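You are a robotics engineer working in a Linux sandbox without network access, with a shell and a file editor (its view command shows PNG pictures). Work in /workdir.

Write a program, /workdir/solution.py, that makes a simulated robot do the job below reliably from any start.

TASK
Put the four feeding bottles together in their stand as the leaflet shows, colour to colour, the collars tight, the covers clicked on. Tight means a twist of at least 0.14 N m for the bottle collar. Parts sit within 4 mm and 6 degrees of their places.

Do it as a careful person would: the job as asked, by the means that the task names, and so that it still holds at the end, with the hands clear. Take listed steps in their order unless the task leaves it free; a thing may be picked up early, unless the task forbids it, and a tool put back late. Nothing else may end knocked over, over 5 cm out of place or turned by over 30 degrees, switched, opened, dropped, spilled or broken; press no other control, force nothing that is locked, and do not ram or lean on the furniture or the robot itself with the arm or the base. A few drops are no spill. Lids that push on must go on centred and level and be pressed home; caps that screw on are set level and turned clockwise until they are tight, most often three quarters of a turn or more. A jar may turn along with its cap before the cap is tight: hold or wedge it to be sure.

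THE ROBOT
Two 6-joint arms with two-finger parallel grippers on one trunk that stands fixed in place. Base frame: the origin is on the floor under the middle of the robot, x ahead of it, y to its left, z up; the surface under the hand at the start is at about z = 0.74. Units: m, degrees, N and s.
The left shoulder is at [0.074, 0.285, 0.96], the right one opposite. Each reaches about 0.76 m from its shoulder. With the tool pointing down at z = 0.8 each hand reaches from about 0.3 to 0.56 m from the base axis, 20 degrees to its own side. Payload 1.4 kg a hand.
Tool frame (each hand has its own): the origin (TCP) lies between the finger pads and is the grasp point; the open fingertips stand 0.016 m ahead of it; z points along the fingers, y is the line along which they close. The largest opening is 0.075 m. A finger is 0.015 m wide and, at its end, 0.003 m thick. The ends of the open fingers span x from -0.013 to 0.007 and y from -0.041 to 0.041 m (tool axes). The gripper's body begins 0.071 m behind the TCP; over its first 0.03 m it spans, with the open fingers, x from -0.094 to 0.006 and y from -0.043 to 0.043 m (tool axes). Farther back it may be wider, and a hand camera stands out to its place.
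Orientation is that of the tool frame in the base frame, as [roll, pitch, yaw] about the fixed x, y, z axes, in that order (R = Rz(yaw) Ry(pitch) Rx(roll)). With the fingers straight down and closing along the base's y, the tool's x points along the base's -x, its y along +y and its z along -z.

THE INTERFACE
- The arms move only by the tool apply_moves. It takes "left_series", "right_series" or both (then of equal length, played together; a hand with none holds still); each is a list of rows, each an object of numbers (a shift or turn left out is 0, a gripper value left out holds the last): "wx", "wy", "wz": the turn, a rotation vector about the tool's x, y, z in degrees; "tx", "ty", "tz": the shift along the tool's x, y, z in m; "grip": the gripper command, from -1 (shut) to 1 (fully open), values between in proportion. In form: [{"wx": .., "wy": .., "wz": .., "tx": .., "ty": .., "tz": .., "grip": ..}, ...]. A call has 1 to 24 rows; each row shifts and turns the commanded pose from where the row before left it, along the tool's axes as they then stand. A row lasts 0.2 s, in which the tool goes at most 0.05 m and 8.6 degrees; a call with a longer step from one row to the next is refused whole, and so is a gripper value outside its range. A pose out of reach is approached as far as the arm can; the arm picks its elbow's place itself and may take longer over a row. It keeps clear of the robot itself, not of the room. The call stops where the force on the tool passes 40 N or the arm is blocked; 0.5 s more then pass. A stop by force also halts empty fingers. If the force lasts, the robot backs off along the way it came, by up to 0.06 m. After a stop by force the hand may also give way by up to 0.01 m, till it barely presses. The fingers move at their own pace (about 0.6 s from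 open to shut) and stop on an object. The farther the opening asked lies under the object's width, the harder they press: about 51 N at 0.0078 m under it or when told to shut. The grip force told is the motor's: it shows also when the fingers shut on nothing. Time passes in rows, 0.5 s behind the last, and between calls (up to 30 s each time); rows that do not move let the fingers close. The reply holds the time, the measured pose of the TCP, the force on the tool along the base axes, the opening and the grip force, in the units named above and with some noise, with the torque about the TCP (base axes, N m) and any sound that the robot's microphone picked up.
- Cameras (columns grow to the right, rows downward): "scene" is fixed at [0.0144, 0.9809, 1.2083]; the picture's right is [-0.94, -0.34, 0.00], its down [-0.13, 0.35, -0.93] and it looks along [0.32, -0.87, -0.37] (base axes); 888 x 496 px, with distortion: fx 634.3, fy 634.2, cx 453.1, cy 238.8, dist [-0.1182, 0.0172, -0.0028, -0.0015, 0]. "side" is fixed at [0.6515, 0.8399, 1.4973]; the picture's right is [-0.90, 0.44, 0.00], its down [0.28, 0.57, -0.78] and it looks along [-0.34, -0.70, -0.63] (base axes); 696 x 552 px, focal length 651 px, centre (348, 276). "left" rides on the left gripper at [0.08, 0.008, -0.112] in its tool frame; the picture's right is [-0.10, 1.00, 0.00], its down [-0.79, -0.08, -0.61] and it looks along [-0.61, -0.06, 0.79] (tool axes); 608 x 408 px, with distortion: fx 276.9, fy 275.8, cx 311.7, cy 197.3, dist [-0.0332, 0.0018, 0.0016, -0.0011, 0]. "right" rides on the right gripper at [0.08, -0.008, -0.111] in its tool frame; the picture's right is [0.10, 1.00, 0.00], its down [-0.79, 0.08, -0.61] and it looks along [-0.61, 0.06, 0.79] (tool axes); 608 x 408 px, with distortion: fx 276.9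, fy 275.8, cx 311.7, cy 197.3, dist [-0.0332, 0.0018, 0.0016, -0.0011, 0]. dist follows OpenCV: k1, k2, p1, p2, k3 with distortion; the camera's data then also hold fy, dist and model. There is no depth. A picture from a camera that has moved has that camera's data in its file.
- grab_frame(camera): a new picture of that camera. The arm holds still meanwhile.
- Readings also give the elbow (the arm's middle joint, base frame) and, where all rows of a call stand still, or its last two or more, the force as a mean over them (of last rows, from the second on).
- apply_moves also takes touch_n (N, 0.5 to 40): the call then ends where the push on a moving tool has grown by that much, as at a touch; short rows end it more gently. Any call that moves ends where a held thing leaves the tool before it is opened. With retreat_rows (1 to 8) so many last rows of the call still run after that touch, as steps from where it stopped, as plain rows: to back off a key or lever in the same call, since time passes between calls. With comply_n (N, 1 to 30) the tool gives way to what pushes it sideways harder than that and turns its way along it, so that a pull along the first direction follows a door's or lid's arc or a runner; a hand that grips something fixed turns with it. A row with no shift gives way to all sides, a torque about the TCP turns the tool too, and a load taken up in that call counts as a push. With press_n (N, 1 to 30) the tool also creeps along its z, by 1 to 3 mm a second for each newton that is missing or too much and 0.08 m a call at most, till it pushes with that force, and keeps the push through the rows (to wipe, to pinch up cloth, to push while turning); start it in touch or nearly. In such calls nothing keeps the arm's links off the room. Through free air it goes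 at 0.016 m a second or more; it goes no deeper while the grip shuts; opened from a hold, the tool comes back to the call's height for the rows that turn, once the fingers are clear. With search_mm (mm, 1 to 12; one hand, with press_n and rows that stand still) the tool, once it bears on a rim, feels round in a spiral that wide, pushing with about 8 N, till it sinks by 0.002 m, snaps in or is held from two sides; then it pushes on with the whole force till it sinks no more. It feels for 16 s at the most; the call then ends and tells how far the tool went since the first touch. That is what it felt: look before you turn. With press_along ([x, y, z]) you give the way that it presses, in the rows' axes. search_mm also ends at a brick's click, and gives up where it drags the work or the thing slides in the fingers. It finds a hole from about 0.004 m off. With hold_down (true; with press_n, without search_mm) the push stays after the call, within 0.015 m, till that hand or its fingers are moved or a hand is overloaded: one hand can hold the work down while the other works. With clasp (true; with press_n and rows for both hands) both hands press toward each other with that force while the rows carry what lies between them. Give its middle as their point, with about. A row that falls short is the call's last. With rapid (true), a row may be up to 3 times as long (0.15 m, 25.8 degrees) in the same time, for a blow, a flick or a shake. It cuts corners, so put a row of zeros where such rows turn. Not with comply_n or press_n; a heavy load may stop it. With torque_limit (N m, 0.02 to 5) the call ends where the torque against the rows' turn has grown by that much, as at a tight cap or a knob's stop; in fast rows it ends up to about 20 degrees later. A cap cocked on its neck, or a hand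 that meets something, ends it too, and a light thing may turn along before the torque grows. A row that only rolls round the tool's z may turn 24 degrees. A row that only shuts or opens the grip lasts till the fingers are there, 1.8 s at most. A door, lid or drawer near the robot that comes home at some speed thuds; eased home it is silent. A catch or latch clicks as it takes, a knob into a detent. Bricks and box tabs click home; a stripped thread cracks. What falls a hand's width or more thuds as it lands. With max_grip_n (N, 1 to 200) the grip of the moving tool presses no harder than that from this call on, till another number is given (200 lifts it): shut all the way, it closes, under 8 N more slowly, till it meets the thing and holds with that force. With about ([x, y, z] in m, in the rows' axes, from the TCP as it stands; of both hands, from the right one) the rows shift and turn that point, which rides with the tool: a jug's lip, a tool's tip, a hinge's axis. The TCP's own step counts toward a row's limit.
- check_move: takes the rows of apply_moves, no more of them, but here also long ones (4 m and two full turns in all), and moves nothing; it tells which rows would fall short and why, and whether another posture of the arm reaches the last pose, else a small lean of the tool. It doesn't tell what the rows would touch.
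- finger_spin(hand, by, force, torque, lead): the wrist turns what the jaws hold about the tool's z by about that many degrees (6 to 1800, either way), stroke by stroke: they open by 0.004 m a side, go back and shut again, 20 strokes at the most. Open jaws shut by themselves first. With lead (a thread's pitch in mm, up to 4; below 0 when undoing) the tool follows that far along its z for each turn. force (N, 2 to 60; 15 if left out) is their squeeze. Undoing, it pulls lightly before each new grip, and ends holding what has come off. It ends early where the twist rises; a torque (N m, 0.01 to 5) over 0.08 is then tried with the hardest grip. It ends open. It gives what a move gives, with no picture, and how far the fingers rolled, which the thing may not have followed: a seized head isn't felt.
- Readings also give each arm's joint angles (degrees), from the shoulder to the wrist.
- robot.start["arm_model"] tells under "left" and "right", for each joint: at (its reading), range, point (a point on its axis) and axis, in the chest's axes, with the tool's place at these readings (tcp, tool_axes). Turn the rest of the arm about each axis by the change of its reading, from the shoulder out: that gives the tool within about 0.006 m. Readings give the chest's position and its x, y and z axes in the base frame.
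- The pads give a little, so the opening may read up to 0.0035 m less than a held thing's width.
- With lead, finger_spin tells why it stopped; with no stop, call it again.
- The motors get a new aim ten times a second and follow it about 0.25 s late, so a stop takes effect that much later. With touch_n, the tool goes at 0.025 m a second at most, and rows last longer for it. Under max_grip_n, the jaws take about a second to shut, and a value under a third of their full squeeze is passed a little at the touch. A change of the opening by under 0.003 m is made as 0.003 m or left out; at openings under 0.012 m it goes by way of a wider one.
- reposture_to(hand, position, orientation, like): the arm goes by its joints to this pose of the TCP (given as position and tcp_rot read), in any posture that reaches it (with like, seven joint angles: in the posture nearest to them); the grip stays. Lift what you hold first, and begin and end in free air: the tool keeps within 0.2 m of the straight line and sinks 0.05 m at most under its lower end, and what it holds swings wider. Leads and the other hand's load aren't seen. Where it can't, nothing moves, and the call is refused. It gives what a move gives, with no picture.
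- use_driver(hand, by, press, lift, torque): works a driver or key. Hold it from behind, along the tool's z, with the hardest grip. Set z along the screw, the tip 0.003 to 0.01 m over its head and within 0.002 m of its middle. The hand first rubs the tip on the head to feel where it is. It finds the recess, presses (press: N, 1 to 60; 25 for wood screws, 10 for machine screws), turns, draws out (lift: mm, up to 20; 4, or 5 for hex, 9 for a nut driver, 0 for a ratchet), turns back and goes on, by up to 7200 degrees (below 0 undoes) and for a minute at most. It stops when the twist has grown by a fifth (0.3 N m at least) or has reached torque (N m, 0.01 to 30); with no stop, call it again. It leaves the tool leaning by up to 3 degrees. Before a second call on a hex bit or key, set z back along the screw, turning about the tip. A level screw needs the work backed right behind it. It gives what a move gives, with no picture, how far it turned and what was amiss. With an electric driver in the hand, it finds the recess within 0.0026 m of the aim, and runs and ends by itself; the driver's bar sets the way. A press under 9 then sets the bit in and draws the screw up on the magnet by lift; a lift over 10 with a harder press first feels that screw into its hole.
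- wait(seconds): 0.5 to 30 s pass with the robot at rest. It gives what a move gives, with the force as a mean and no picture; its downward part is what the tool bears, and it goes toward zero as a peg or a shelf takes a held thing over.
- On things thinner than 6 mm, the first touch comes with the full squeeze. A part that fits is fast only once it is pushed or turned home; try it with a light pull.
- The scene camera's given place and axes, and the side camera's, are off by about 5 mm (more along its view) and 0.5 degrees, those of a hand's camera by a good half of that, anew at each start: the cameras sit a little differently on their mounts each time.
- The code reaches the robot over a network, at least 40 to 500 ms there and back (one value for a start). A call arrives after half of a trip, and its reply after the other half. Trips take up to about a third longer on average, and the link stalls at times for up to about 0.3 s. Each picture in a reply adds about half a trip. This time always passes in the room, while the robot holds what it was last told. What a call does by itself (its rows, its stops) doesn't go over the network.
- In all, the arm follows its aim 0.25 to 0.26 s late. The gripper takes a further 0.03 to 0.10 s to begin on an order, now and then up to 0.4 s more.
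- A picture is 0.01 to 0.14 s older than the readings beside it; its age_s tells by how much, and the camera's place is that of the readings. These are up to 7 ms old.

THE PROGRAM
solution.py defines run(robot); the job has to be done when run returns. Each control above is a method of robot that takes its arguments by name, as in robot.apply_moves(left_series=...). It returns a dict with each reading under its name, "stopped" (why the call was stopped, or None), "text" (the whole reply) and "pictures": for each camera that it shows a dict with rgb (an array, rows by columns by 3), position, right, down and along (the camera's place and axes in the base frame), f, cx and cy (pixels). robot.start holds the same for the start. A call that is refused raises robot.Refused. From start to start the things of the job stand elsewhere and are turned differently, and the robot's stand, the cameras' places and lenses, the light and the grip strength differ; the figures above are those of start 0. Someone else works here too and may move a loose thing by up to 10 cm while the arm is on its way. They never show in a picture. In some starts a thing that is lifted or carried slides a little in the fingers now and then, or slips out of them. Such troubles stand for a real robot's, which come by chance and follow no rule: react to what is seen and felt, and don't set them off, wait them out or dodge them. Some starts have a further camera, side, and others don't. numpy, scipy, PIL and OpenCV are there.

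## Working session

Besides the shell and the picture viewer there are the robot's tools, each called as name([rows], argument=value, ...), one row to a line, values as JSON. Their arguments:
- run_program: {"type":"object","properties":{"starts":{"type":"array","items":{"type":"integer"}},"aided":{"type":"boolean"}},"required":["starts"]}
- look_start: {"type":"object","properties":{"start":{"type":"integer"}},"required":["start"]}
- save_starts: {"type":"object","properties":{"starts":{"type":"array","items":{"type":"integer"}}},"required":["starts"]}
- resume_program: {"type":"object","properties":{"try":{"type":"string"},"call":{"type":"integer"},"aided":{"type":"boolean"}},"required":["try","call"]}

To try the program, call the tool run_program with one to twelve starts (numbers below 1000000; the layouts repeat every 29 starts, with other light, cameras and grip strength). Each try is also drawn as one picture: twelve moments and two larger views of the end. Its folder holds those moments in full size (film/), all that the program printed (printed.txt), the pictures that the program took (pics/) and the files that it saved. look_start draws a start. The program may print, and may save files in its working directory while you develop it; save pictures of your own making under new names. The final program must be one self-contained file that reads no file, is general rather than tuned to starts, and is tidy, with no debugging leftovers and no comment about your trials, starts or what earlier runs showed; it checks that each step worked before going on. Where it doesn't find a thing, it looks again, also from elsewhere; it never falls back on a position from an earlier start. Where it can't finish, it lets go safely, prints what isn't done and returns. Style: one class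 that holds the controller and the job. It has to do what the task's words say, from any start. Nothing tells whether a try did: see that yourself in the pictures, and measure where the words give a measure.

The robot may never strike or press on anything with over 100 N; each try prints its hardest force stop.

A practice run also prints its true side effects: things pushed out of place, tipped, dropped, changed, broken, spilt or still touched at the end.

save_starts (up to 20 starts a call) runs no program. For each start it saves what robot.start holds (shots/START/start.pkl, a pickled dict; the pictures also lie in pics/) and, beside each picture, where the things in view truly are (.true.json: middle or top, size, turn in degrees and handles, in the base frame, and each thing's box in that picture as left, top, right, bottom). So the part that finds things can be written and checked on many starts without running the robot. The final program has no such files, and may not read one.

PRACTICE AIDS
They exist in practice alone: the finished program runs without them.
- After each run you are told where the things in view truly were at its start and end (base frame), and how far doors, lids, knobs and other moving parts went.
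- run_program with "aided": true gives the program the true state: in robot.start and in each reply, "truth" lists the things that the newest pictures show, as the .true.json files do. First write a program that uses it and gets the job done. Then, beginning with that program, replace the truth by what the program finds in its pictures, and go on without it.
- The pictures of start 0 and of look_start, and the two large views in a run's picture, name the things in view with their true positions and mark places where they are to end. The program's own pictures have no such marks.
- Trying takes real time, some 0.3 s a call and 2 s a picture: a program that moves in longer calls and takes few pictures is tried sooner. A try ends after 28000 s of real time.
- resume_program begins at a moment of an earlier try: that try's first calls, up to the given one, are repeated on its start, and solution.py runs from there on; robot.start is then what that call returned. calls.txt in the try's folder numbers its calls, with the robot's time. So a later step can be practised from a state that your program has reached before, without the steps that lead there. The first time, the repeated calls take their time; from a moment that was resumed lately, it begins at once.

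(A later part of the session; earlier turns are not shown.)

```bash
cd /workdir; cat src/i_job.py
```

```text
    # ------------------------------------------------------------ screwing and pressing

    def stack(self, ring):
        """The parts that sit in a ring, from the bottle up."""
        return [part for part in self.parts if part.ring is ring and part.fitted]

    def wedged(self, poses, ring, leans):
        """Poses that go along with a bottle as it is leant in its ring by these rotation vectors."""
        lift = 0.02 * np.sin(np.minimum(norm(leans), 7 * DEG))
        return shifted(swung(poses, self.stack(ring)[0].foot + 0.016 * UP, leans), np.multiply.outer(lift, UP))

    def bearing_costs(self, hand, poses, way, gap, point, force, skip=()):
        """The costs of poses in which a point of the tool is to push, as the wrist gives way to that."""
        give = np.abs(yielding(self.solve(hand, poses), point, force)[..., 3:]).max(-1) / DEG
        return self.costs(hand, poses, way, gap, skip) + np.where(give < 10, (give / 7) ** 2, np.inf)

    def choose_stroke(self, collar, force, pushes, longest):
        """The best clockwise stroke round a collar, bearing down with a force and with one of these side pushes."""
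        grip, best = GRIPS["collar"][0], Record(cost=np.inf)
        centre = self.seat(collar)[0] + grip.height * UP
        tilts = np.arange(-50, 51, 5) * DEG
        poses = poses_round(centre, UP, tilts, PINCH)
        for hand in SIDE:
            upright = self.bearing_costs(hand, poses, 0.04 * UP, 0.06, PINCH, -force * UP) + np.c_[tilts] ** 2
            for rank, push in enumerate(pushes):
                cost, lean = upright + 0.3 * rank, WEDGE * np.cross(UP, unit(push))
                if push.any():
                    cost += self.bearing_costs(hand, self.wedged(poses, collar.ring, lean), 0 * UP, grip.width,
                                               PINCH, push - force * UP, self.stack(collar.ring)) / 2
                worst = cost
                for steps in range(1, round(longest / SPINS[1]) + 1):
                    worst = np.maximum(worst, np.roll(cost, steps, 1))
                    total = worst.min() + 2.5 * longest / SPINS[steps]
                    if steps > 1 and total < best.cost:
                        best = Record(cost=total, hand=hand, force=force, push=push, lean=lean, angle=SPINS[steps],
                                      pose=shifted(poses.reshape(-1, 4, 4)[worst.argmin()], -centre))
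        if not np.isfinite(best.cost):
            raise RuntimeError("no hand can turn it")
        return best

    def turn_collar(self, collar, stroke, start):
        """Grips the collar, turns it through one stroke and lets go. Returns whether it has come tight."""
        hand, centre = stroke.hand, carry(start, PINCH[None])[0]

        def sweep(first, last, rows, **options):
            """Moves between two states: the angle turned, the share of the bottle's lean, and the push."""
            angle, share, force = np.linspace(first, last, rows + 1)[1:].T
            poses = self.wedged(swung(start, centre, -np.c_[angle] * UP), collar.ring, np.c_[share] * stroke.lean)
            return self.bear(hand, poses, PINCH, force, np.c_[share] * stroke.push / stroke.force - UP, **options)

        self.set_gap(hand, 0, 40)
        if abs(self.gap(hand) - GRIPS["collar"][0].width) > 0.005:
            raise RuntimeError("the fingers have missed it")
        sweep((0, 0, 0), (0, 0, stroke.force), 5)
        wedge, angle, stops = stroke.lean.any(), 0.0, []
        if wedge:
            sweep((0, 0, stroke.force), (0, 1, stroke.force), 6)
        while True:
            rows = int((stroke.angle - angle) / ((3.3 if wedge else 7) * DEG)) + 1
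            stop = sweep((angle, 1, stroke.force), (stroke.angle, 1, stroke.force), rows, torque_limit=TIGHT_TORQUE)
            turned = (start[:3, :3] @ self.tool(hand)[:3, :3].T @ rotation(stroke.lean))[:2, 0]
            angle = (np.arctan2(turned[1], turned[0]) + 1) % (2 * np.pi) - 1
            stops += [angle] * ("torque" in str(stop))
            tight = len(stops) > 1 and stops[-1] - stops[-2] < 10 * DEG
            if tight or "torque" not in str(stop) or len(stops) > 3 or angle > stroke.angle - 5 * DEG:
                break
            sweep((angle, 1, 0), (angle, 1, stroke.force), 5)
        force = 0 if stop else stroke.force
        if wedge:
            sweep((angle, 1, force), (angle, 0, force), 4)
        sweep((angle, 0, force), (angle, 0, 0), 4 if force else 1)
        self.set_gap(hand, 0.06)
        self.go(hand, forward(self.solve(hand, swung(start, centre, -np.c_[np.linspace(angle, 0, 24)] * UP)))[1])
        return tight

    def screw(self, collar, stroke, angle):
        """Turns a collar stroke by stroke till it is tight, by that angle at most. Returns whether it is tight."""
        hand, stack = stroke.hand, self.stack(collar.ring)

        def start(height=0.0):
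            return shifted(stroke.pose, self.seat(collar)[0] + (GRIPS["collar"][0].height - 0.002 + height) * UP)

        self.park(other_hand(hand))
        self.set_gap(hand, 0.06)
        if norm(self.miss(hand, start())[0]) > 0.005 or self.miss(hand, start())[1] > 3 * DEG:
            self.travel(hand, self.solve(hand, start(0.04)))
            self.look(hand)
            self.settle(hand, start(0.03), 0.002)
            self.glide(hand, start(0.002), 0.012)
        tight = False
        while angle > 0 and not tight:
            self.settle(hand, start(), 0.0015)
            tight, angle = self.turn_collar(collar, stroke, start()), angle - stroke.angle
            self.unsettle(collar.ring, 1 + stroke.lean.any())
            self.doubt([collar], [0, 0, 0.0015], 0.01)
            self.look(hand)
        self.rise(hand, 0.04)
        return tight

    def tighten(self, collar):
        """Runs the collar down with the bottle pushed on the stand, then wedges the bottle in its ring to finish."""
        pose = self.stand()[0]
        inward = pose[:3, 1] * np.sign(pose[:3, 1] @ (pose[:3, 3] - collar.ring.foot))
        self.screw(collar, self.choose_stroke(collar, 11, [0 * inward], 210 * DEG), 560 * DEG)
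        if not self.screw(collar, self.choose_stroke(collar, 15, [4 * inward, -4 * inward], 70 * DEG), 400 * DEG):
            raise RuntimeError("it does not come tight")
        bottle = self.stack(collar.ring)[0]
        self.tie(collar, bottle, TIGHT_SEAT, [0.0005, 0.0005, 0.003], 0.04)
        self.verify(collar, fresh=True)
        if (collar.foot - bottle.foot)[2] > TIGHT_SEAT + 0.0025:
            raise RuntimeError("it has not gone down its thread")

    def click(self, cover):
        """Presses a cover home with the shut fingertips."""
        bottle = self.stack(cover.ring)[0]

        def top():
            return bottle.foot + (HANDLING["cover"].seat + PROFILES["cover"][-1, 1]) * bottle.axis

        tilts = np.arange(-40, 41, 5) * DEG
        poses = poses_round(0 * UP, UP, tilts, FINGERTIP)
        costs = {hand: self.bearing_costs(hand, shifted(poses, top()), 0.04 * UP, 0, FINGERTIP, -30 * UP, [cover])
                 + 3 * np.c_[tilts] ** 2 for hand in SIDE}
        hand = min(SIDE, key=lambda name: costs[name].min())
        if not np.isfinite(costs[hand].min()):
            raise RuntimeError("no hand can press it")
        pose = poses.reshape(-1, 4, 4)[costs[hand].argmin()]
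        self.park(other_hand(hand))
        self.set_gap(hand, 0, 20)
        self.travel(hand, self.solve(hand, shifted(pose, top() + 0.04 * UP)))
        self.look(hand)
        self.settle(hand, shifted(pose, top() + 0.008 * UP), 0.0015)
        self.glide(hand, shifted(pose, top()), 0.004)
        force = 0
        while "snap" not in self.heard and force < 32:
            force += 8
            if self.bear(hand, shifted(pose, top()), FINGERTIP, np.linspace(force - 8, force, 5)[1:]):
                force = 0
                break
        self.bear(hand, shifted(pose, top()), FINGERTIP, np.linspace(force, 0, 6)[1:])
        self.rise(hand, 0.04)
        self.set_gap(hand, 0.06)
        self.unsettle(cover.ring)
        self.verify(cover, fresh=True)
        if "snap" not in self.heard:
            raise RuntimeError("it has not clicked")

    # ------------------------------------------------------------ the job

    def seat(self, part):
        """Where a part's foot and axis belong."""
        if part.kind == "bottle":
            return part.ring.foot + PLATE * UP, UP
        bottle = self.stack(part.ring)[0]
        return bottle.foot + HANDLING[part.kind].seat * bottle.axis, bottle.axis.copy()

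    def off_seat(self, part):
        """How far a part is from its seat, and by what angle."""
        foot, axis = self.seat(part)
        return norm(part.foot - foot + HANDLING[part.kind].rim * (part.axis - axis)), angle_between(part.axis, axis)

    @staticmethod
    def apart(part, point):
        """How far a part's axis passes from a point, seen from above."""
        return norm((part.foot + np.linspace(0, PROFILES[part.kind][-1, 1], 7)[:, None] * part.axis - point)[:, :2]).min()

    def unsettle(self, ring, scale=1):
        """Allows for what a touch may have done to a bottle in its ring, and to the stand."""
        standing = self.rings + [part for part in self.parts if part.fitted and part.ring]
        self.doubt(standing, scale * np.array([0.0005, 0.0005, 0]), [0, 0, 0.004 * scale], ring.foot)
        if self.stack(ring):
            self.doubt(self.stack(ring), [0.001, 0.001, 0], 0.003)

    def verify(self, part, fresh=False):
        """Makes sure that a fitted part shows on its seat. If not, it and those above it count as loose."""
        how = HANDLING[part.kind]
        for tried in range(4):
            if fresh or tried:
                self.inspect(part.foot + GRIPS[part.kind][0].height * part.axis, 0.2)
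            shift, angle = self.off_seat(part)
            seen = part.match > 0.45 and part.share > 0.15
            if seen and shift < 0.005 and angle < 8 * DEG:
                return
            self.doubt([part], 0.002 * tried, 0.08 * tried, part.foot + how.rim * part.axis)
        for other in self.stack(part.ring):
            if other.index[0] >= part.index[0]:
                other.fitted = other.done = False
        part.lost = not seen
        raise RuntimeError(f"the {part.kind} does not sit in its place")

    def make_way(self, others):
        """Takes the first of these parts that a hand can get at to a free spot."""
        for other in others:
            plan = self.plan(other)
            if np.isfinite(plan.cost):
                self.pick(other, plan)
                return self.lay_down(other, plan.spot)
        raise RuntimeError("no hand can get it to its place")

    def bring(self, part):
        """Takes a part to its seat, or a step nearer to it. Returns whether it is there."""
        seat = self.seat(part)[0]
        shift, angle = self.off_seat(part)
        if shift > 0.004 or angle > 7 * DEG:
            loose = [other for other in self.parts[4:] if other is not part and not (other.lost or other.fitted)]
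            on_seat = [other for other in loose if self.apart(other, seat) < 0.03]
            if on_seat:
                self.make_way(on_seat)
                return False
            plan = self.plan(part, seat)
            if not np.isfinite(plan.cost):
                self.make_way(other for other in loose if min(self.apart(other, seat), self.apart(other, part.foot)) < 0.14
                              and np.isfinite(self.plan_without(other, part, seat)))
                return False
            self.pick(part, plan)
            if plan.spot:
                self.lay_down(part, plan.spot)
                return False
            self.heard = ""
            self.put(part, lambda: self.seat(part), HANDLING[part.kind].pauses)
            self.unsettle(part.ring)
            if part.kind == "bottle":
                self.tie(part, part.ring, PLATE, [0.0015, 0.0015, 0.0003], 0.012)
            else:
                self.tie(part, self.stack(part.ring)[0], HANDLING[part.kind].seat, 0.0015,
                         0.015 if part.kind == "cover" else 0.035)
            part.fitted = True
            self.rise(plan.hand, 0.045)
            self.look(plan.hand)
        part.fitted = True
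        self.verify(part)
        return True

    def advance(self, part):
        """Does the next thing that a part needs."""
        if not all(self.search(wanted) for wanted in (part.ring, part)):
            part.setbacks += 3
            raise RuntimeError("it is nowhere to be seen")
        if not part.fitted and not self.bring(part):
            part.setbacks += 0.5
            return
        if part.kind == "collar":
            self.verify(self.stack(part.ring)[2])
            self.tighten(part)
        elif part.kind == "cover":
            self.click(part)
        part.done = True

    def next_part(self):
        """Of the parts whose turn it is by the leaflet, the one in hand or else the one that is easiest to take."""
        for level, kind in enumerate(HANDLING):
            due = [part for part in self.parts if part.kind == kind and not part.done and part.setbacks < MOST_SETBACKS
                   and sum(below.done for below in self.stack(part.ring)) == level]
            due = [part for part in due if part.setbacks // 3 == min(other.setbacks for other in due) // 3]
            if len(due) > 1:
                return min(due, key=lambda part: 0 if part.setbacks or part.fitted or part.lost else min(
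                    self.grasps(hand, part, GRIPS[kind][0])[1].min() for hand in SIDE))
            if due:
                return due[0]
        return None

    def share_out(self):
        """Gives each part its ring: by colour, and the vents and teats in their order from right to left."""
        for kind in HANDLING:
            parts, rings = [part for part in self.parts if part.kind == kind], self.rings
            if parts[0].paint == parts[1].paint:
                parts, rings = (sorted(things, key=lambda thing: thing.foot[1]) for things in (parts, rings))
            for part, ring in zip(parts, rings):
                part.ring = ring

    def work(self):
        while part := self.next_part():
            try:
                self.advance(part)
            except (RuntimeError, self.robot.Refused) as trouble:
                print(f"The {part.kind} for the {part.ring.paint} ring: {trouble}.")
                part.setbacks += 1
                self.recover()

    def finish(self):
        """Lets go of everything, takes the hands clear, and tells what is not done."""
        for hand in SIDE:
            try:
                self.let_go(hand)
                self.park(hand)
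            except (RuntimeError, self.robot.Refused) as trouble:
                print(f"The {hand} hand is not parked: {trouble}.")
        left = [f"a {part.paint} {part.kind}" for part in self.parts[4:] if not part.done]
        print("Not done: " + ", ".join(left) + "." if left else "All four bottles are put together.")

    def run(self):
        try:
            self.survey()
            self.share_out()
            self.work()
        except (RuntimeError, self.robot.Refused) as trouble:
            print(f"Stopped: {trouble}.")
        self.finish()


def run(robot):
    BottleJob(robot).run()
```

```bash
cd /workdir; cat src/d_see.py
```

```text
def finger_corners(gap, side):
    """Corners of the cuts through one finger, in the tool frame."""
    return np.array([[x, side * (gap / 2 + y), z] for z, *span, thick in FINGER for x in span for y in (0, thick)])


def resting_height(kind, axis):
    """How high a part's foot lies over the surface that it rests on."""
    return (PROFILES[kind] @ [norm(axis[:2]), -axis[2]]).max()


class BottleJob:
    """The controller and the job."""

    def __init__(self, robot):
        self.robot, self.reply = robot, robot.start
        self.parts, self.posts, self.eyes = [], [], []
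        self.surveyed, self.work_area, self.heard = False, None, ""
        self.boxes = {"robot": (make_pose([0, 0, 0.8], np.eye(3)), np.array([0.17, 0.44, 0.062]))}
        self.random = np.random.default_rng(0)
        self.state = np.zeros(2 * ARM_SIZE + 6 * 4 * len(PROFILES))
        self.cov = np.diag(np.r_[ARM_SPREAD, ARM_SPREAD, 0 * self.state[2 * ARM_SIZE:]] ** 2)
        self.arms = {}
        for k, hand in enumerate(SIDE):
            index = np.arange(k * ARM_SIZE, (k + 1) * ARM_SIZE)
            tool = shifted(read_pose(self.reply, hand), arm_base(hand))
            self.arms[hand] = Record(index=index, state=self.state[index[0]:index[-1] + 1], held=None,
                                     mount=np.linalg.inv(tool) @ camera_pose(self.reply["pictures"][hand]),
                                     aim=read_pose(self.reply, hand), looked_from=self.joints(hand), rack_hue=0)
        for kind in PROFILES:
            for colour in COLOURS:
                at = 2 * ARM_SIZE + 6 * len(self.parts)
                self.parts.append(Record(
                    kind=kind, paint={"vent": "pale blue", "teat": "yellow"}.get(kind, colour),
                    index=np.arange(at, at + 6), foot=self.state[at:at + 3], axis=self.state[at + 3:at + 6],
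                    known=False, lost=True, hand=None, ring=None, fitted=False, done=False, setbacks=0,
                    sightings=0, match=0.0, share=0.0))
        self.rings = self.parts[:4]

    # ------------------------------------------------------------ where things are

    def joints(self, hand):
        return inverse(read_pose(self.reply, hand))

    def tool(self, hand):
        return true_arm(hand, self.arms[hand].state, self.joints(hand))[1]

    def solve(self, hand, pose):
        return joints_for(hand, self.arms[hand].state, pose)

    def gap(self, hand):
        return self.reply[hand + "_finger_gap"]

    def where(self, part, tool=None):
        """A part's foot and axis in the base frame; those of a held part are kept in the tool frame."""
        if part.hand is None:
            return part.foot.copy(), part.axis.copy()
        tool = self.tool(part.hand) if tool is None else tool
        return tool[:3, :3] @ part.foot + tool[:3, 3], tool[:3, :3] @ part.axis

    def set_part(self, part, foot, axis, spread, lean):
        """Starts a part's estimate afresh, with these spreads of its position and of its axis."""
        part.foot[:], part.axis[:] = foot, unit(axis)
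        self.cov[part.index], self.cov[:, part.index] = 0, 0
        self.doubt([part], spread, lean)

    def tie(self, part, base, height, spread, lean):
        """Starts a part's estimate afresh on the axis of another part, at a height above that one's foot."""
        link = np.eye(6) + height * np.eye(6, k=3)
        self.state[part.index] = link @ self.state[base.index]
        self.cov[part.index] = link @ self.cov[base.index]
        self.cov[:, part.index] = self.cov[:, base.index] @ link.T
        self.doubt([part], spread, lean, part.foot + HANDLING[part.kind].rim * part.axis)

    def doubt(self, parts, spread, lean, pivot=None):
        """Allows for a common shift of these parts, and a turn about a pivot or the first one's foot."""
        moves, pivot = np.zeros((6, len(self.state))), parts[0].foot if pivot is None else pivot
        lean = np.reshape(lean, (-1, 1))
        for part in parts:
            moves[:3, part.index[:3]] = np.eye(3) * spread
            moves[3:, part.index[:3]] = np.cross(np.eye(3), part.foot - pivot) * lean
            moves[3:, part.index[3:]] = np.cross(np.eye(3), part.axis) * lean
        self.cov += moves.T @ moves

    # ------------------------------------------------------------ seeing

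    def look(self, hand):
        """Takes a picture with a hand's camera and brings the estimates up to date with it."""
        view = self.open_view(hand, self.robot.grab_frame(camera=hand)["pictures"][hand])
        self.eyes.append(view.pose[:3, 3])
        self.track(view)
        self.discover(view)
        return view

    def open_view(self, hand, picture):
        arm = self.arms[hand]
        view = make_view(picture, arm.rack_hue)
        view.hand, view.q = hand, inverse(shifted(view.pose @ np.linalg.inv(arm.mount), -arm_base(hand)))
        keep = np.exp(-norm(view.q - arm.looked_from) / (30 * DEG))
        drift, arm.looked_from = arm.index[DRIFT], view.q
        self.state[drift] *= keep
        self.cov[drift] *= keep
        self.cov[:, drift] *= keep
        self.cov[drift, drift] += (1.03 - keep ** 2) * ARM_SPREAD[DRIFT] ** 2
        self.aim(view)
        nudged = self.camera(hand, arm.state + 1e-5 * np.eye(ARM_SIZE), view.q)[1] @ np.linalg.inv(view.pose)
        view.twists = np.c_[nudged[:, :3, 3], rotation_vector(nudged[:, :3, :3])].T / 1e-5
        covered = np.zeros(view.rgb.shape[:2], np.uint8)
        body = np.array([[x, y, z] for x in (-0.094, 0.008) for y in (-0.07, 0.07) for z in (-0.09, -0.064)])
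        for corners in [finger_corners(self.gap(hand), side) for side in (1, -1)] + [body]:
            pixels = project(view, carry(view.tool, corners)).astype(np.int32)
            cv2.fillConvexPoly(covered, cv2.convexHull(pixels), 1)
        margin = int(7 + 3000 * np.sqrt(np.diag(self.cov)[arm.index[MOUNT_SHIFT]].max()))
        view.covered = cv2.dilate(covered, np.ones((margin, margin))) > 0
        return view

    def camera(self, hand, state, q):
        tool = true_arm(hand, state, q)[1]
        return tool, tool @ self.arms[hand].mount @ make_pose(state[..., MOUNT_SHIFT],
                                                              rotation(state[..., MOUNT_TURN]))

    def aim(self, view):
        view.tool, view.pose = self.camera(view.hand, self.arms[view.hand].state, view.q)

    def seen_at(self, view, part):
        return self.where(part, view.tool if part.hand == view.hand else None)

    def middle(self, view, part):
        foot, axis = self.seen_at(view, part)
        return foot + axis * PROFILES[part.kind][-1, 1] / 2

    def visible_outline(self, view, part):
        """The share of a part's outline that nothing hides, and that shows against another paint."""
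        line = outline(view, part.kind, *self.seen_at(view, part))
        whole, eye = len(line.mark), view.pose[:3, 3]
        if part.hand and part.kind == "teat":  # the fingers squash it
            across, middle = view.tool[:3, 1], self.middle(view, part)
            line.points -= TEAT_SQUASH * np.outer((line.points - middle) @ across, across)
            line.pixels = project(view, line.points)
        line = subset(line, in_sight(view, line.pixels))
        for other in self.parts:
            if other.index is part.index or other.lost or not len(line.mark):
                continue
            towards = self.middle(view, other) - eye
            size = norm(PROFILES[other.kind] - [0, PROFILES[other.kind][-1, 1] / 2]).max()
            if norm(np.cross(unit(line.points - eye), towards)).min() > size + 0.004:
                continue
            within, beyond = (ray_hits(other.kind, *self.seen_at(view, other), eye,
                                       rays(view, line.pixels + shift * line.across)) for shift in (-2, 2.5))
            alike = other.paint == part.paint and other.kind != "bottle"
            hidden = (within < line.distance - 0.002) | (beyond < line.distance - 0.012)
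            line = subset(line, ~hidden & ~(alike & np.isfinite(beyond) & (line.mark == RIM)))
        return line, len(line.mark) / max(whole, 1)

    def sensitivity(self, view, part, points, slopes):
        """How picture measures with these slopes at points of a part change with the state."""
        rows = np.zeros((len(points), len(self.state)))
        arm, (foot, axis) = self.arms[view.hand], self.seen_at(view, part)
        rows[:, arm.index] = -np.c_[slopes, np.cross(points, slopes)] @ view.twists
        frame = np.eye(3)
        if part.hand:
            rows[:, arm.index[:MOUNT_SHIFT.start]] = 0
            frame = view.tool[:3, :3]
        rows[:, part.index] = np.c_[slopes @ frame, np.cross(np.cross(points - foot, slopes), axis) @ frame]
        return rows

    def centre_on(self, view, parts):
        """Shifts the estimates till the parts' outlines lie on their paint, as a start for the edge fit."""
        cov = self.cov.copy()

        def forecast(part):
            point = self.middle(view, part)
            rows = self.sensitivity(view, part, np.array([point, point]), pixel_slopes(view, point))
            return project(view, point), rows, rows @ cov @ rows.T + 1.2 ** 2 * np.eye(2)

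        for _ in range(3):
            matches = []
            for part in parts:
                pixel, _, spread = forecast(part)
                window = int(min(50, 3.5 * np.sqrt(np.linalg.eigvalsh(spread)[1])))
                if window > 5 and (window < 20 or part.kind not in ("vent", "teat")):
                    line = self.visible_outline(view, part)[0]
                    shift, score = best_shift(view.paint[part.paint], line, window)
                    if score > 0.45 and line.painted.sum() > 14:
                        matches.append((score, part, pixel + shift))
            for _, part, found in sorted(matches, key=lambda match: -match[0]):
                pixel, rows, spread = forecast(part)
                if (found - pixel) @ np.linalg.solve(spread, found - pixel) < 20:
                    gain = cov @ rows.T @ np.linalg.inv(spread)
                    self.state += gain @ (found - pixel)
                    cov -= gain @ rows @ cov
                    self.aim(view)
            if not matches:
                break

    def fit_edges(self, view, parts, prior, cov, reaches):
        """An iterated Kalman update from the parts' edges. Returns the new covariance."""
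        posterior = cov
        for reach in reaches:
            size = len(prior)
            normal = np.zeros((size + 1, size + 1))
            for part in parts:
                line, part.share = self.visible_outline(view, part)
                part.shown, part.match, part.support = line.painted.sum(), 0.0, 0
                if part.shown < 8:
                    continue
                # A cover's sides mirror what is round them, so its paint ends less sharply.
                blur = max(1, 0.001 * (part.kind == "cover") * view.focal[0] / line.distance.mean())
                offset, weight = find_edges(view, line, part.paint, round(reach * blur))
                offset /= blur
                close = (weight > 0) & (np.abs(offset) < max(reach - 1, 1.2))
                part.match = close[line.painted].mean()
                part.support = close.sum() - 2 * (~close & line.painted).sum()
                if part.match < 0.45:
                    continue
                weight *= np.where(line.painted, 1, 0.4) / (1 + (offset / (0.4 * reach)) ** 2)
                weight *= min(1, 25 / weight.sum()) / 0.45 ** 2
                rows = self.sensitivity(view, part, line.points, line.slopes) / blur
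                rows = np.c_[rows, offset + rows @ (self.state - prior)]
                swell = 0.25 ** 2 + (0.00015 * view.focal[0] / line.distance.mean()) ** 2
                common = weight @ rows  # a swelling of the whole outline tells nothing
                normal += (rows.T * weight) @ rows - np.outer(common, common) / (weight.sum() + 1 / swell)
            posterior = np.linalg.solve(np.eye(size) + cov @ normal[:size, :size], cov)
            self.state[:] = prior + posterior @ normal[:size, size]
            for part in self.parts:
                part.axis[:] = unit(part.axis)
            self.aim(view)
        return (posterior + posterior.T) / 2

    def track(self, view):
        parts = []
        for part in self.parts:
            part.match, part.shown, part.share = 0.0, 0, 0.0
            if part.known and part.hand in (None, view.hand):
                local = (self.middle(view, part) - view.pose[:3, 3]) @ view.pose[:3, :3]
                if norm(local) < 0.62 and local[2] > 0.5 * norm(local):
                    parts.append(part)
        prior = self.state.copy()
        self.centre_on(view, parts)
        self.cov = self.fit_edges(view, parts, prior, self.cov, (4, 3, 2, 2))
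        for part in parts:
            if part.match > 0.6 and part.share > 0.3:
                part.lost, part.sightings = False, part.sightings + 1
            elif part.match < 0.3 and part.share > 0.6 and part.shown > 25 and not (part.hand or part.fitted):
                part.lost = True
            if not (part.hand or part.fitted) and any(
                    other is not part and other.kind == part.kind and not other.lost and not other.hand
                    and norm(self.middle(view, other) - self.middle(view, part)) < 0.008 for other in parts):
                part.known, part.lost = False, True  # one thing has been taken for two

    def unexplained_blobs(self, view, paint):
        """Patches of a paint over the table that belong to no known part."""
        mask = ((view.paint[paint] > 0.5) & ~view.covered).astype(np.uint8)
        for part in self.parts:
            if not part.lost and (part.paint == paint or part.kind == "bottle"):
                pixels = outline(view, part.kind, *self.seen_at(view, part)).pixels
                if len(pixels) > 2 and part.kind == "vent":
                    for pixel in pixels:
                        cv2.circle(mask, tuple(pixel.astype(int)), 3, 0, -1)
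                    foot, axis = self.seen_at(view, part)
                    for radius, height in PROFILES["vent"][1:5]:
                        point = foot + height * axis
                        size = int(radius * view.focal[0] / norm(point - view.pose[:3, 3]))
                        cv2.circle(mask, tuple(project(view, point).astype(int)), size, 0, -1)
                elif len(pixels) > 2 and part.paint == paint:
                    hull = cv2.convexHull(pixels.astype(np.int32))
                    cv2.fillConvexPoly(mask, hull, 0)
                    cv2.polylines(mask, [hull], True, 0, 5)
        _, labels, stats, centres = cv2.connectedComponentsWithStats(mask)
        for (*_, width, height, area), centre in zip(stats[1:], centres[1:]):
            point = at_height(view, centre, TABLE + 0.02)
            distance = norm(point - view.pose[:3, 3])
            above = np.array([at_height(view, centre, TABLE + height) for height in (0.09, 0.14, 0.19)])
            printed = "leaflet" in self.boxes and from_box(above, *self.boxes["leaflet"]).min() < 0
            if (area * (distance / view.focal[0]) ** 2 > 0.018 ** 2 and area > 40 and distance < 0.58
                    and 0.1 < point[0] < 0.95 and abs(point[1]) < 0.9 and not printed):
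                yield centre, max(width, height), mask

    def discover(self, view):
        """Searches a view for the parts whose place is not known."""
        for paint in dict.fromkeys(part.paint for part in self.parts):
            for _ in range(3):
                missing = [part for part in self.parts if part.paint == paint and part.lost]
                if not missing or not any(self.identify(view, missing, *blob)
                                          for blob in self.unexplained_blobs(view, paint)):
                    break

    def best_fit(self, view, guesses, spreads):
        """Fits the likeliest of some guesses at a part to the picture's edges. Returns the best, if any fits."""
        saved, tried, best = self.state.copy(), [], None
        for guess in sorted(guesses, key=lambda guess: -guess.score):
            if guess.score < 0.3 or len(tried) == 4 + len(guesses) // 60:
                break
            if any(other.kind == guess.kind and norm(other.foot - guess.foot) < 0.008
                   and angle_between(other.axis, guess.axis) < 20 * DEG for other in tried):
                continue
            tried.append(guess)
            probe = Record(**{**vars(guess.part), "kind": guess.kind})
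            probe.foot[:], probe.axis[:] = guess.foot, guess.axis
            cov = np.zeros_like(self.cov)
            cov[probe.index, probe.index] = np.square(spreads(guess.axis))
            self.fit_edges(view, [probe], self.state.copy(), cov, (4, 3, 2, 2))
            if probe.match > 0.5 and probe.support > (best.support if best else -np.inf):
                best = Record(**{**vars(probe), "foot": probe.foot.copy(), "axis": probe.axis.copy()})
            self.state[:] = saved
        return best

    def identify(self, view, missing, centre, size, mask):
        """Tries the shapes of their paint on a blob, and takes the best one if it is one of these parts."""
        image = view.paint[missing[0].paint] * cv2.dilate(mask, np.ones((3, 3)))

        def guesses(kind, axes, lift=0.0):
            """The shape with each of these axes, moved over the table to where it best covers the blob."""
            for axis in axes:
                offset = axis * PAINTED_MIDDLE[kind]
                height = TABLE + lift + (kind != "ring") * resting_height(kind, axis) + offset[2]
                middle = at_height(view, centre, height)
                for window in (min(40, size // 2 + 2), 10):
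                    shift, score = best_shift(image, outline(view, kind, middle - offset, axis), window)
                    middle = at_height(view, project(view, middle) + shift, height)
                    if score < 0.25 or norm(shift) < 4:
                        break
                yield Record(part=missing[0], kind=kind, foot=middle - offset, axis=axis, score=score)

        def resting(axis):
            return np.r_[0.01, 0.01, np.array([0.003, 0.15, 0.15, 0.05]) * (abs(axis[2]) < 0.9)]

        def propped(_):
            return np.r_[np.full(3, 0.015), np.full(3, 0.15)]

        wanted = dict.fromkeys(part.kind for part in missing if self.surveyed and part.kind != "ring")
        kinds = dict.fromkeys(part.kind for part in self.parts if part.paint == missing[0].paint)
        spreads = resting
        best = self.best_fit(view, [guess for kind in kinds for guess in guesses(
            kind, axes_at(RESTING_TILTS[kind][:None if kind in wanted else 1]))], spreads)
        if wanted and not (best and best.match > 0.85):  # it may lean on something or lie on it
            aloft = at_height(view, centre, TABLE + 0.14)
            lifts = [0.0, 0.025] + [0.125] * any(norm((ring.foot - aloft)[:2]) < 0.04 for ring in self.rings)
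            other = self.best_fit(view, [guess for kind in wanted for lift in lifts
                                         for guess in guesses(kind, axes_at(range(0, 181, 15)), lift)], propped)
            if other and (not best or other.support > best.support + 0.3 * best.shown):
                best, spreads = other, propped
        choices = [part for part in missing if best and part.kind == best.kind]
        if not choices or best.match < 0.72 or best.share < 0.6 or best.support < 12:
            return False
        part = min(choices, key=lambda choice: norm(choice.foot - best.foot))
        part.known, part.lost, part.sightings = True, False, -2 if spreads is propped else 0
        self.set_part(part, best.foot, best.axis, [0.05, 0.05, spreads(best.axis)[2] + 0.0001],
                      spreads(best.axis)[:2:-1])
        self.cov = self.fit_edges(view, [part], self.state.copy(), self.cov, (2, 2))
        return True

    def find_in_fingers(self, view, part):
        """Searches a view for a held part that may have slid or swung, and takes a pose that fits better."""
        guesses, down = [], unit(-view.tool[2, :3] * [1, 0, 1])
        for swing in rotation(np.outer(np.arange(-48, 49, 8) * DEG, [0, 1, 0])):
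            for slide in np.arange(-0.006, 0.025, 0.003):
                guess = Record(part=part, kind=part.kind, index=part.index, hand=part.hand, paint=part.paint,
                               foot=PINCH + swing @ (part.foot - PINCH) + slide * down, axis=swing @ part.axis)
                guess.score = best_shift(view.paint[part.paint], self.visible_outline(view, guess)[0], 2)[1]
                guesses.append(guess)
        best = self.best_fit(view, guesses, lambda _: [0.004, 0.001, 0.004, 0.07, 0.01, 0.07])
        if best and best.match > part.match + 0.15 and best.share > 0.6 * part.share:
            self.set_part(part, best.foot, best.axis, [0.002, 0.001, 0.002], [0.01, 0.04, 0.01])
            self.cov = self.fit_edges(view, [part], self.state.copy(), self.cov, (2, 2))
```

```bash
cd /workdir; cat src/c_vis.py src/f_survey.py
```

```text
# ---------------------------------------------------------------- pictures

def camera_pose(picture):
    axes = np.stack([picture["right"], picture["down"], picture["along"]], 1)
    return make_pose(np.array(picture["position"]), Rotation.from_matrix(axes).as_matrix())


def make_view(picture, rack_hue):
    """A picture with its lens, and for each paint a map of how well the pixels agree with it."""
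    rgb = np.asarray(picture["rgb"], np.float32)
    hue, saturation, value = cv2.split(cv2.cvtColor(cv2.GaussianBlur(rgb, (0, 0), 0.7), cv2.COLOR_RGB2HSV))
    paint = {"white": ramp(saturation, 0.3, 0.17) * ramp(value, 75, 115)}
    for name, hue0, hue1, sat0, sat1, chroma, bright in PAINTS:
        if name == "pale blue":  # a blue cast brings the rack's hue up to that of the vents
            hue0 += float(np.clip(rack_hue - 178, 0, 16))
        agreement = (ramp(hue, hue0 - 3, hue0 + 3) * ramp(hue, hue1 + 3, hue1 - 3)
                     * ramp(saturation, sat0 * 0.8, sat0 * 1.2) * ramp(saturation, sat1 * 1.15, sat1 * 0.85)
                     * ramp(saturation * value, chroma * 0.7, chroma * 1.3)
                     * ramp(value, bright * 0.8 - 1, bright * 1.2))
        paint[name] = np.maximum(agreement, paint.get(name, 0))
    return Record(rgb=rgb, paint=paint, size=np.array(rgb.shape[1::-1]), pose=camera_pose(picture),
                  focal=np.array([picture["f"], picture.get("fy", picture["f"])]),
                  centre=np.array([picture["cx"], picture["cy"]]) - 0.5,
                  lens=np.array(picture.get("dist", [0] * 5), float))


def project(view, points):
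    local = (points - view.pose[:3, 3]) @ view.pose[:3, :3]
    x, y = np.moveaxis(np.clip(local[..., :2] / np.maximum(local[..., 2:], 1e-3), -2, 2), -1, 0)
    k1, k2, p1, p2, k3 = view.lens
    r2 = np.minimum(x * x + y * y, 2.5)
    gain = 1 + r2 * (k1 + r2 * (k2 + r2 * k3))
    return view.centre + view.focal * np.stack([x * gain + 2 * p1 * x * y + p2 * (r2 + 2 * x * x),
                                                y * gain + p1 * (r2 + 2 * y * y) + 2 * p2 * x * y], -1)


def pixel_slopes(view, points):
    """How the points' pixels change as the points move."""
    steps = project(view, points[..., None, :] + 1e-5 * np.eye(3)) - project(view, points)[..., None, :]
    return np.swapaxes(steps, -1, -2) / 1e-5


def rays(view, pixels):
    flat = ((np.reshape(pixels, (-1, 1, 2)) - view.centre) / view.focal).astype(float)
    flat = cv2.undistortPoints(flat, np.eye(3), view.lens)[:, 0]
    return unit(np.c_[flat, np.ones(len(flat))]) @ view.pose[:3, :3].T


def at_height(view, pixel, height):
    """The point of that height which a pixel shows."""
    eye, ray = view.pose[:3, 3], rays(view, pixel)[0]
    return eye + ray * (height - eye[2]) / min(ray[2], -0.05)


def sample(image, pixels):
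    pixels = np.asarray(pixels, np.float32)
    return cv2.remap(image, pixels[..., 0], pixels[..., 1], cv2.INTER_LINEAR, borderMode=cv2.BORDER_REPLICATE)


def ray_hits(kind, foot, axis, eye, directions):
    """How far along each ray a part's surface lies; infinite where the ray misses it."""
    profile = PROFILES[kind]
    (r0, h0), (r1, h1) = profile[:-1].T, profile[1:].T + [[0], [1e-6]]
    height, climb = (eye - foot) @ axis, (directions @ axis)[:, None] + 1e-9
    origin, sideways = eye - foot - height * axis, directions - climb * axis
    a, b = (sideways ** 2).sum(1)[:, None], (sideways @ origin)[:, None]
    start, span = (h0 - height) / climb, (h1 - h0) / climb
    square = a * span ** 2 - (r1 - r0) ** 2 + 1e-18
    linear = (a * start + b) * span - r0 * (r1 - r0)
    root = linear ** 2 - square * (a * start ** 2 + 2 * b * start + origin @ origin - r0 ** 2)
    share = (np.multiply.outer([-1, 1], np.sqrt(np.maximum(root, 0))) - linear) / square
    distance = start + share * span
    return np.where((root >= 0) & (share >= 0) & (share <= 1) & (distance > 0), distance, np.inf).min((0, 2))


def subset(record, keep):
    return Record(**{name: values[keep] for name, values in vars(record).items()})


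def outline(view, kind, foot, axis, spacing=3.0):
    """Points along a part's outline and circles as the view would show them, with outward normals."""
    profile, axes, eye = PROFILES[kind], axes_round(axis), view.pose[:3, 3]
    local = (eye - foot) @ axes
    step = spacing * max(0.08, norm(local - profile[-1, 1] * UP / 2)) / view.focal[0]
    rows = []
    for radius, height, mark in [(*corner, RIM) for corner in profile[1:-1]] + CIRCLES.get(kind, []):
        angles = np.arange(0, 2 * np.pi, min(step / radius, 0.8))
        rows.append(np.c_[angles, np.tile([radius, height, 0, 0, mark], (len(angles), 1))])
    for low, high in zip(profile[1:-2], profile[2:-1]):
        slope = high - low
        grazing = (low[0] * slope[1] - (low[1] - local[2]) * slope[0]) / (slope[1] * norm(local[:2]) + 1e-12)
        if abs(grazing) < 1:
            count = max(1, int(norm(slope) / step))
            along = low + np.outer((np.arange(count) + 0.5) / count, slope)
            for angle in np.arctan2(local[1], local[0]) + np.arccos(grazing) * np.array([-1, 1]):
                rows.append(np.c_[np.full(count, angle), along, np.tile([*slope, RIM], (count, 1))])
    angle, radius, height, widen, rise, mark = np.concatenate(rows).T[..., None]
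    radial = heading(angle[:, 0]) @ axes.T
    points = foot + radius * radial + height * axis
    tangent = np.where(rise > 0, widen * radial + rise * axis, np.cross(axis, radial))
    ray, distance = unit(points - eye), norm(points - eye)
    normal = unit(np.cross(tangent, ray))
    one, other = (ray_hits(kind, foot, axis, eye, unit(ray + sign * 0.15 / view.focal[0] * normal))
                  for sign in (1, -1))
    outward = np.select([mark == HOLE, mark == LABEL_FOOT], [-radial, -axis], axis)
    mark = mark[:, 0]
    normal *= np.where(mark == RIM, np.where(np.isinf(one), 1, -1), np.sign((normal * outward).sum(1)))[:, None]
    facing = np.abs(np.maximum(one, other) - distance) < 0.002
    shown = np.where(mark == RIM, np.isinf(one) != np.isinf(other), facing)
    slopes = pixel_slopes(view, points)
    across = unit(np.einsum("nij,nj->ni", slopes, tangent)[:, ::-1] * [1, -1])
    across *= np.sign(np.einsum("ni,nij,nj->n", across, slopes, normal))[:, None]
    painted = np.full(len(points), True)
    if kind == "bottle":
        inner = unit(ray - 2 / view.focal[0] * normal)
        height = local[2] + np.minimum(ray_hits(kind, foot, axis, eye, inner), 9) * (inner @ axis)
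        painted = (LABEL[0] < height) & (height < LABEL[1])
    line = Record(points=points, pixels=project(view, points), across=across, mark=mark, distance=distance,
                  slopes=np.einsum("ni,nij->nj", across, slopes), painted=painted)
    return subset(line, shown & (painted | (mark == RIM)) & (ray @ view.pose[:3, 2] > 0.3))


def in_sight(view, pixels):
    """Which pixels lie in the picture and are not covered by the hand."""
    inside = ((pixels > 3) & (pixels < view.size - 4)).all(-1)
    column, row = np.moveaxis(np.clip(pixels, 0, view.size - 1).astype(int), -1, 0)
    return inside & ~view.covered[row, column]


def find_edges(view, line, colour, reach):
    """Searches across an outline for the edge of that paint: offsets in pixels and their weights."""
    steps = np.arange(-reach - 3, reach + 3.01, 0.5)
    pixels = line.pixels[:, None] + steps[:, None] * line.across[:, None]
    paint, rgb = sample(view.paint[colour], pixels), sample(view.rgb, pixels)
    if not line.painted.all():
        paint[~line.painted] = sample(view.paint["white"], pixels[~line.painted])
    lit = paint * rgb.max(2)
    lit = np.minimum(1, 1.5 * (lit / (lit.max(1, keepdims=True) + 10)) ** 2)
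    paint = np.where((line.mark == HOLE)[:, None], lit, paint)
    count, rows = len(steps) - 12, np.arange(len(pixels))
    fall = sum(paint[:, 6 - k:6 - k + count] - paint[:, 6 + k:6 + k + count] for k in range(2, 6)) / 4
    rough = (fall * (1 - 0.3 * (steps[6:-6] / reach) ** 2)).argmax(1) + 6
    change = (rgb[rows, rough - 4] + rgb[rows, rough - 5] - rgb[rows, rough + 4] - rgb[rows, rough + 5]) / 2
    level = np.einsum("nsc,nc->ns", rgb, unit(change))
    drop = np.pad(level[:, :-4] + level[:, 1:-3] - level[:, 3:-1] - level[:, 4:], ((0, 0), (2, 2)))
    peak = rough - 3 + drop[rows[:, None], rough[:, None] + np.arange(-3, 4)].argmax(1)
    before, top, after = (drop[rows, peak + k] for k in (-1, 0, 1))
    offset = steps[peak] + 0.25 * np.clip((before - after) / np.minimum(before - 2 * top + after, -1e-6), -1, 1)
    offset += 0.4 * (change.sum(1) < 0)  # a bright background bleeds into the part
    found = (fall[rows, rough - 6] > 0.35) & (norm(change) > 18) & (top >= np.maximum(before, after))
    return offset, found * np.clip(norm(change) / 60, 0, 1)


def best_shift(paint, line, window):
    """The shift, up to a window of pixels, at which an outline best encloses paint, and how well it does."""
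    line = subset(line, line.painted & (line.mark != HOLE))
    line = subset(line, slice(None, None, len(line.mark) // 60 + 1))
    size = 2 * window + 1
    total = np.zeros((size, size), np.float32)
    for sign in (1, -1):
        for pixel in line.pixels - sign * 2 * line.across:
            total += sign * cv2.getRectSubPix(paint, (size, size), tuple(pixel))
    row, column = np.unravel_index(total.argmax(), total.shape)
    return np.array([column, row]) - window, total.max() / max(len(line.mark), 8)

    # ------------------------------------------------------------ searching

    def viewpoint(self, hand, target, azimuth, tilt, distance):
        """The tool pose from which the hand's camera has the target just above the fingers."""
        pose = tool_pose(target, azimuth, tilt)
        eye = self.arms[hand].mount[:3, 3] + distance * np.array([-np.sin(18 * DEG), 0, np.cos(18 * DEG)])
        return shifted(pose, -pose[..., :3, :3] @ eye)

    def survey(self):
        """Looks over the whole table with each hand in turn, and then for whatever has not been seen."""
        views = []
        for hand, side in SIDE.items():
            self.park(other_hand(hand))
            for x, y, azimuth, tilt, distance in SURVEY:
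                pose = self.viewpoint(hand, [x, side * y, TABLE], side * azimuth, tilt, distance)
                self.travel(hand, inverse(shifted(pose, -arm_base(hand))))
                view = self.look(hand)
                view.rgb, view.paint = view.rgb.astype(np.uint8), None
                views.append(view)
        if not all(self.search(ring) for ring in self.rings):
            raise RuntimeError("the stand is nowhere to be seen")
        self.find_fixtures(views)
        self.surveyed = True
        for part in self.parts:
            self.search(part)
        feet = np.array([part.foot for part in self.parts if part.known])
        self.work_area = feet.min(0) + 0.04, feet.max(0)

    def find_fixtures(self, views):
        """Places the drying rack and the leaflet, by their pale footprints on a plan of the table."""
        cell = 0.003
        grid = np.stack(np.meshgrid(np.arange(0.1, 0.95, cell), np.arange(-0.6, 0.6, cell), TABLE + PLATE,
                                    indexing="ij"), -1)[:, :, 0]
        plans = {}
        for hand in SIDE:
            total, count = np.zeros(grid.shape), np.full(grid.shape[:2], 1e-3)
            for view in (view for view in views if view.hand == hand):
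                self.aim(view)
                pixels, ray = project(view, grid), unit(grid - view.pose[:3, 3])
                weight = in_sight(view, pixels) * (ray @ view.pose[:3, 2] > 0.5) * ray[..., 2] ** 4
                total, count = total + weight[..., None] * sample(view.rgb, pixels), count + weight
            plans[hand] = total, count
        plan = (sum(total[..., 1] for total, _ in plans.values()) / sum(count for _, count in plans.values()))
        plan[from_box(grid, *self.stand()) < 0.006] = np.median(plan)
        offsets = cell * np.stack(np.meshgrid(*[np.arange(-85, 86)] * 2, 0, indexing="ij"), -1)[:, :, 0]

        def best_place(half, border, open_behind):
            places = []
            for angle in np.arange(-45, 45.1, 1.5) * DEG:
                local = offsets @ turn(2, angle)
                beyond = (np.abs(local[..., 1::-1]) - half).max(-1)
                inside = ramp(beyond, cell / 2, -cell / 2)
                round_it = (1 - inside) * (beyond < border) * (local[..., 0] < (0 if open_behind else 1))
                score = cv2.filter2D(plan, -1, inside / inside.sum() - round_it / round_it.sum())
                places.append((score.max(), angle, np.unravel_index(score.argmax(), score.shape)))
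            _, angle, index = max(places)
            return make_pose(grid[index] - PLATE * UP, turn(2, angle))

        rack, leaflet = best_place(RACK, 0.012, False), best_place(LEAFLET, 0.02, True)
        self.boxes["rack"] = rack, np.array([*RACK[::-1], PLATE])
        self.posts = [("post", foot, UP) for foot in carry(rack, np.outer(np.arange(-1.5, 2), [0, 0.06, 0]))]
        self.boxes["leaflet"] = (leaflet @ make_pose([0.085, 0, 0.12], turn(1, 30 * DEG)),
                                 np.array([0.045, LEAFLET[0] + 0.005, 0.175]))
        on_rack = outside_by(np.abs((grid - rack[:3, 3]) @ rack[:3, :3])[..., 1::-1] - RACK) < -0.004
        for hand, (total, count) in plans.items():
            colour = np.median(total[on_rack] / count[on_rack, None], 0).astype(np.float32)
            self.arms[hand].rack_hue = cv2.cvtColor(colour[None, None], cv2.COLOR_RGB2HSV)[0, 0, 0]

    def stand(self):
        """The stand's plate as a box, its y along the rings."""
        feet = np.array([ring.foot for ring in self.rings])
        along = np.linalg.svd(feet - feet.mean(0))[2][0]
        return (make_pose(feet.mean(0), turn(2, np.arctan2(along[0], -along[1]))),
                np.array([*STAND[::-1], PLATE]))

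    def fixtures(self):
        return [*self.boxes.values()] + ([self.stand()] if self.surveyed else [])

    def inspect(self, point, distance):
        """Looks at a point from a free place in plain sight of it, a different one each time."""
        azimuths, tilts = np.meshgrid(np.arange(0, 360, 15), [-65, -55, 10, 20, 30, 40])
        choices = []
        for hand in SIDE:
            poses = self.viewpoint(hand, point, azimuths.ravel(), tilts.ravel(), distance)
            cost = self.costs(hand, poses, 0.02 * UP, self.gap(hand)) + self.random.uniform(0, 2, len(poses))
            q = self.solve(hand, poses)
            cost += 0.5 * norm(q - self.joints(hand)) + 5 * (self.headroom(hand, q) < 0)
            sight = unit((poses @ self.arms[hand].mount)[:, :3, 3] - point)
            for eye in self.eyes[-3:]:
                cost += 3 * (norm(sight - unit(eye - point)) < 0.45)
            for part in self.parts:
                if not part.lost and not part.hand and norm((part.foot - point)[:2]) > 0.03:
                    cost += 3 * np.isfinite(ray_hits(part.kind, part.foot, part.axis, point, sight))
            choices.append((cost.min(), hand, poses[cost.argmin()]))
        cost, hand, pose = min(choices, key=lambda choice: choice[0])
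        if np.isfinite(cost):
            self.park(other_hand(hand))
            self.travel(hand, self.solve(hand, pose))
            self.look(hand)

    def search(self, part):
        """Looks for a lost part, from where it last was outwards. Returns whether its place is known."""
        def middle():
            return part.foot + part.axis * PAINTED_MIDDLE[part.kind]

        spots = np.array([[x, y, TABLE + 0.03] for x in (0.27, 0.44, 0.61) for y in np.arange(-0.56, 0.6, 0.16)])
        if part.foot.any():
            spots = [middle()] * 3 + list(spots[np.argsort(norm(spots - middle()))])
        for spot in spots:
            if part.lost:
                self.inspect(spot, 0.3)
            for _ in range(6):
                if not part.lost and part.sightings < 0:  # an odd pose has to hold from other sides, too
                    self.inspect(middle(), 0.25)
        return not part.lost
```

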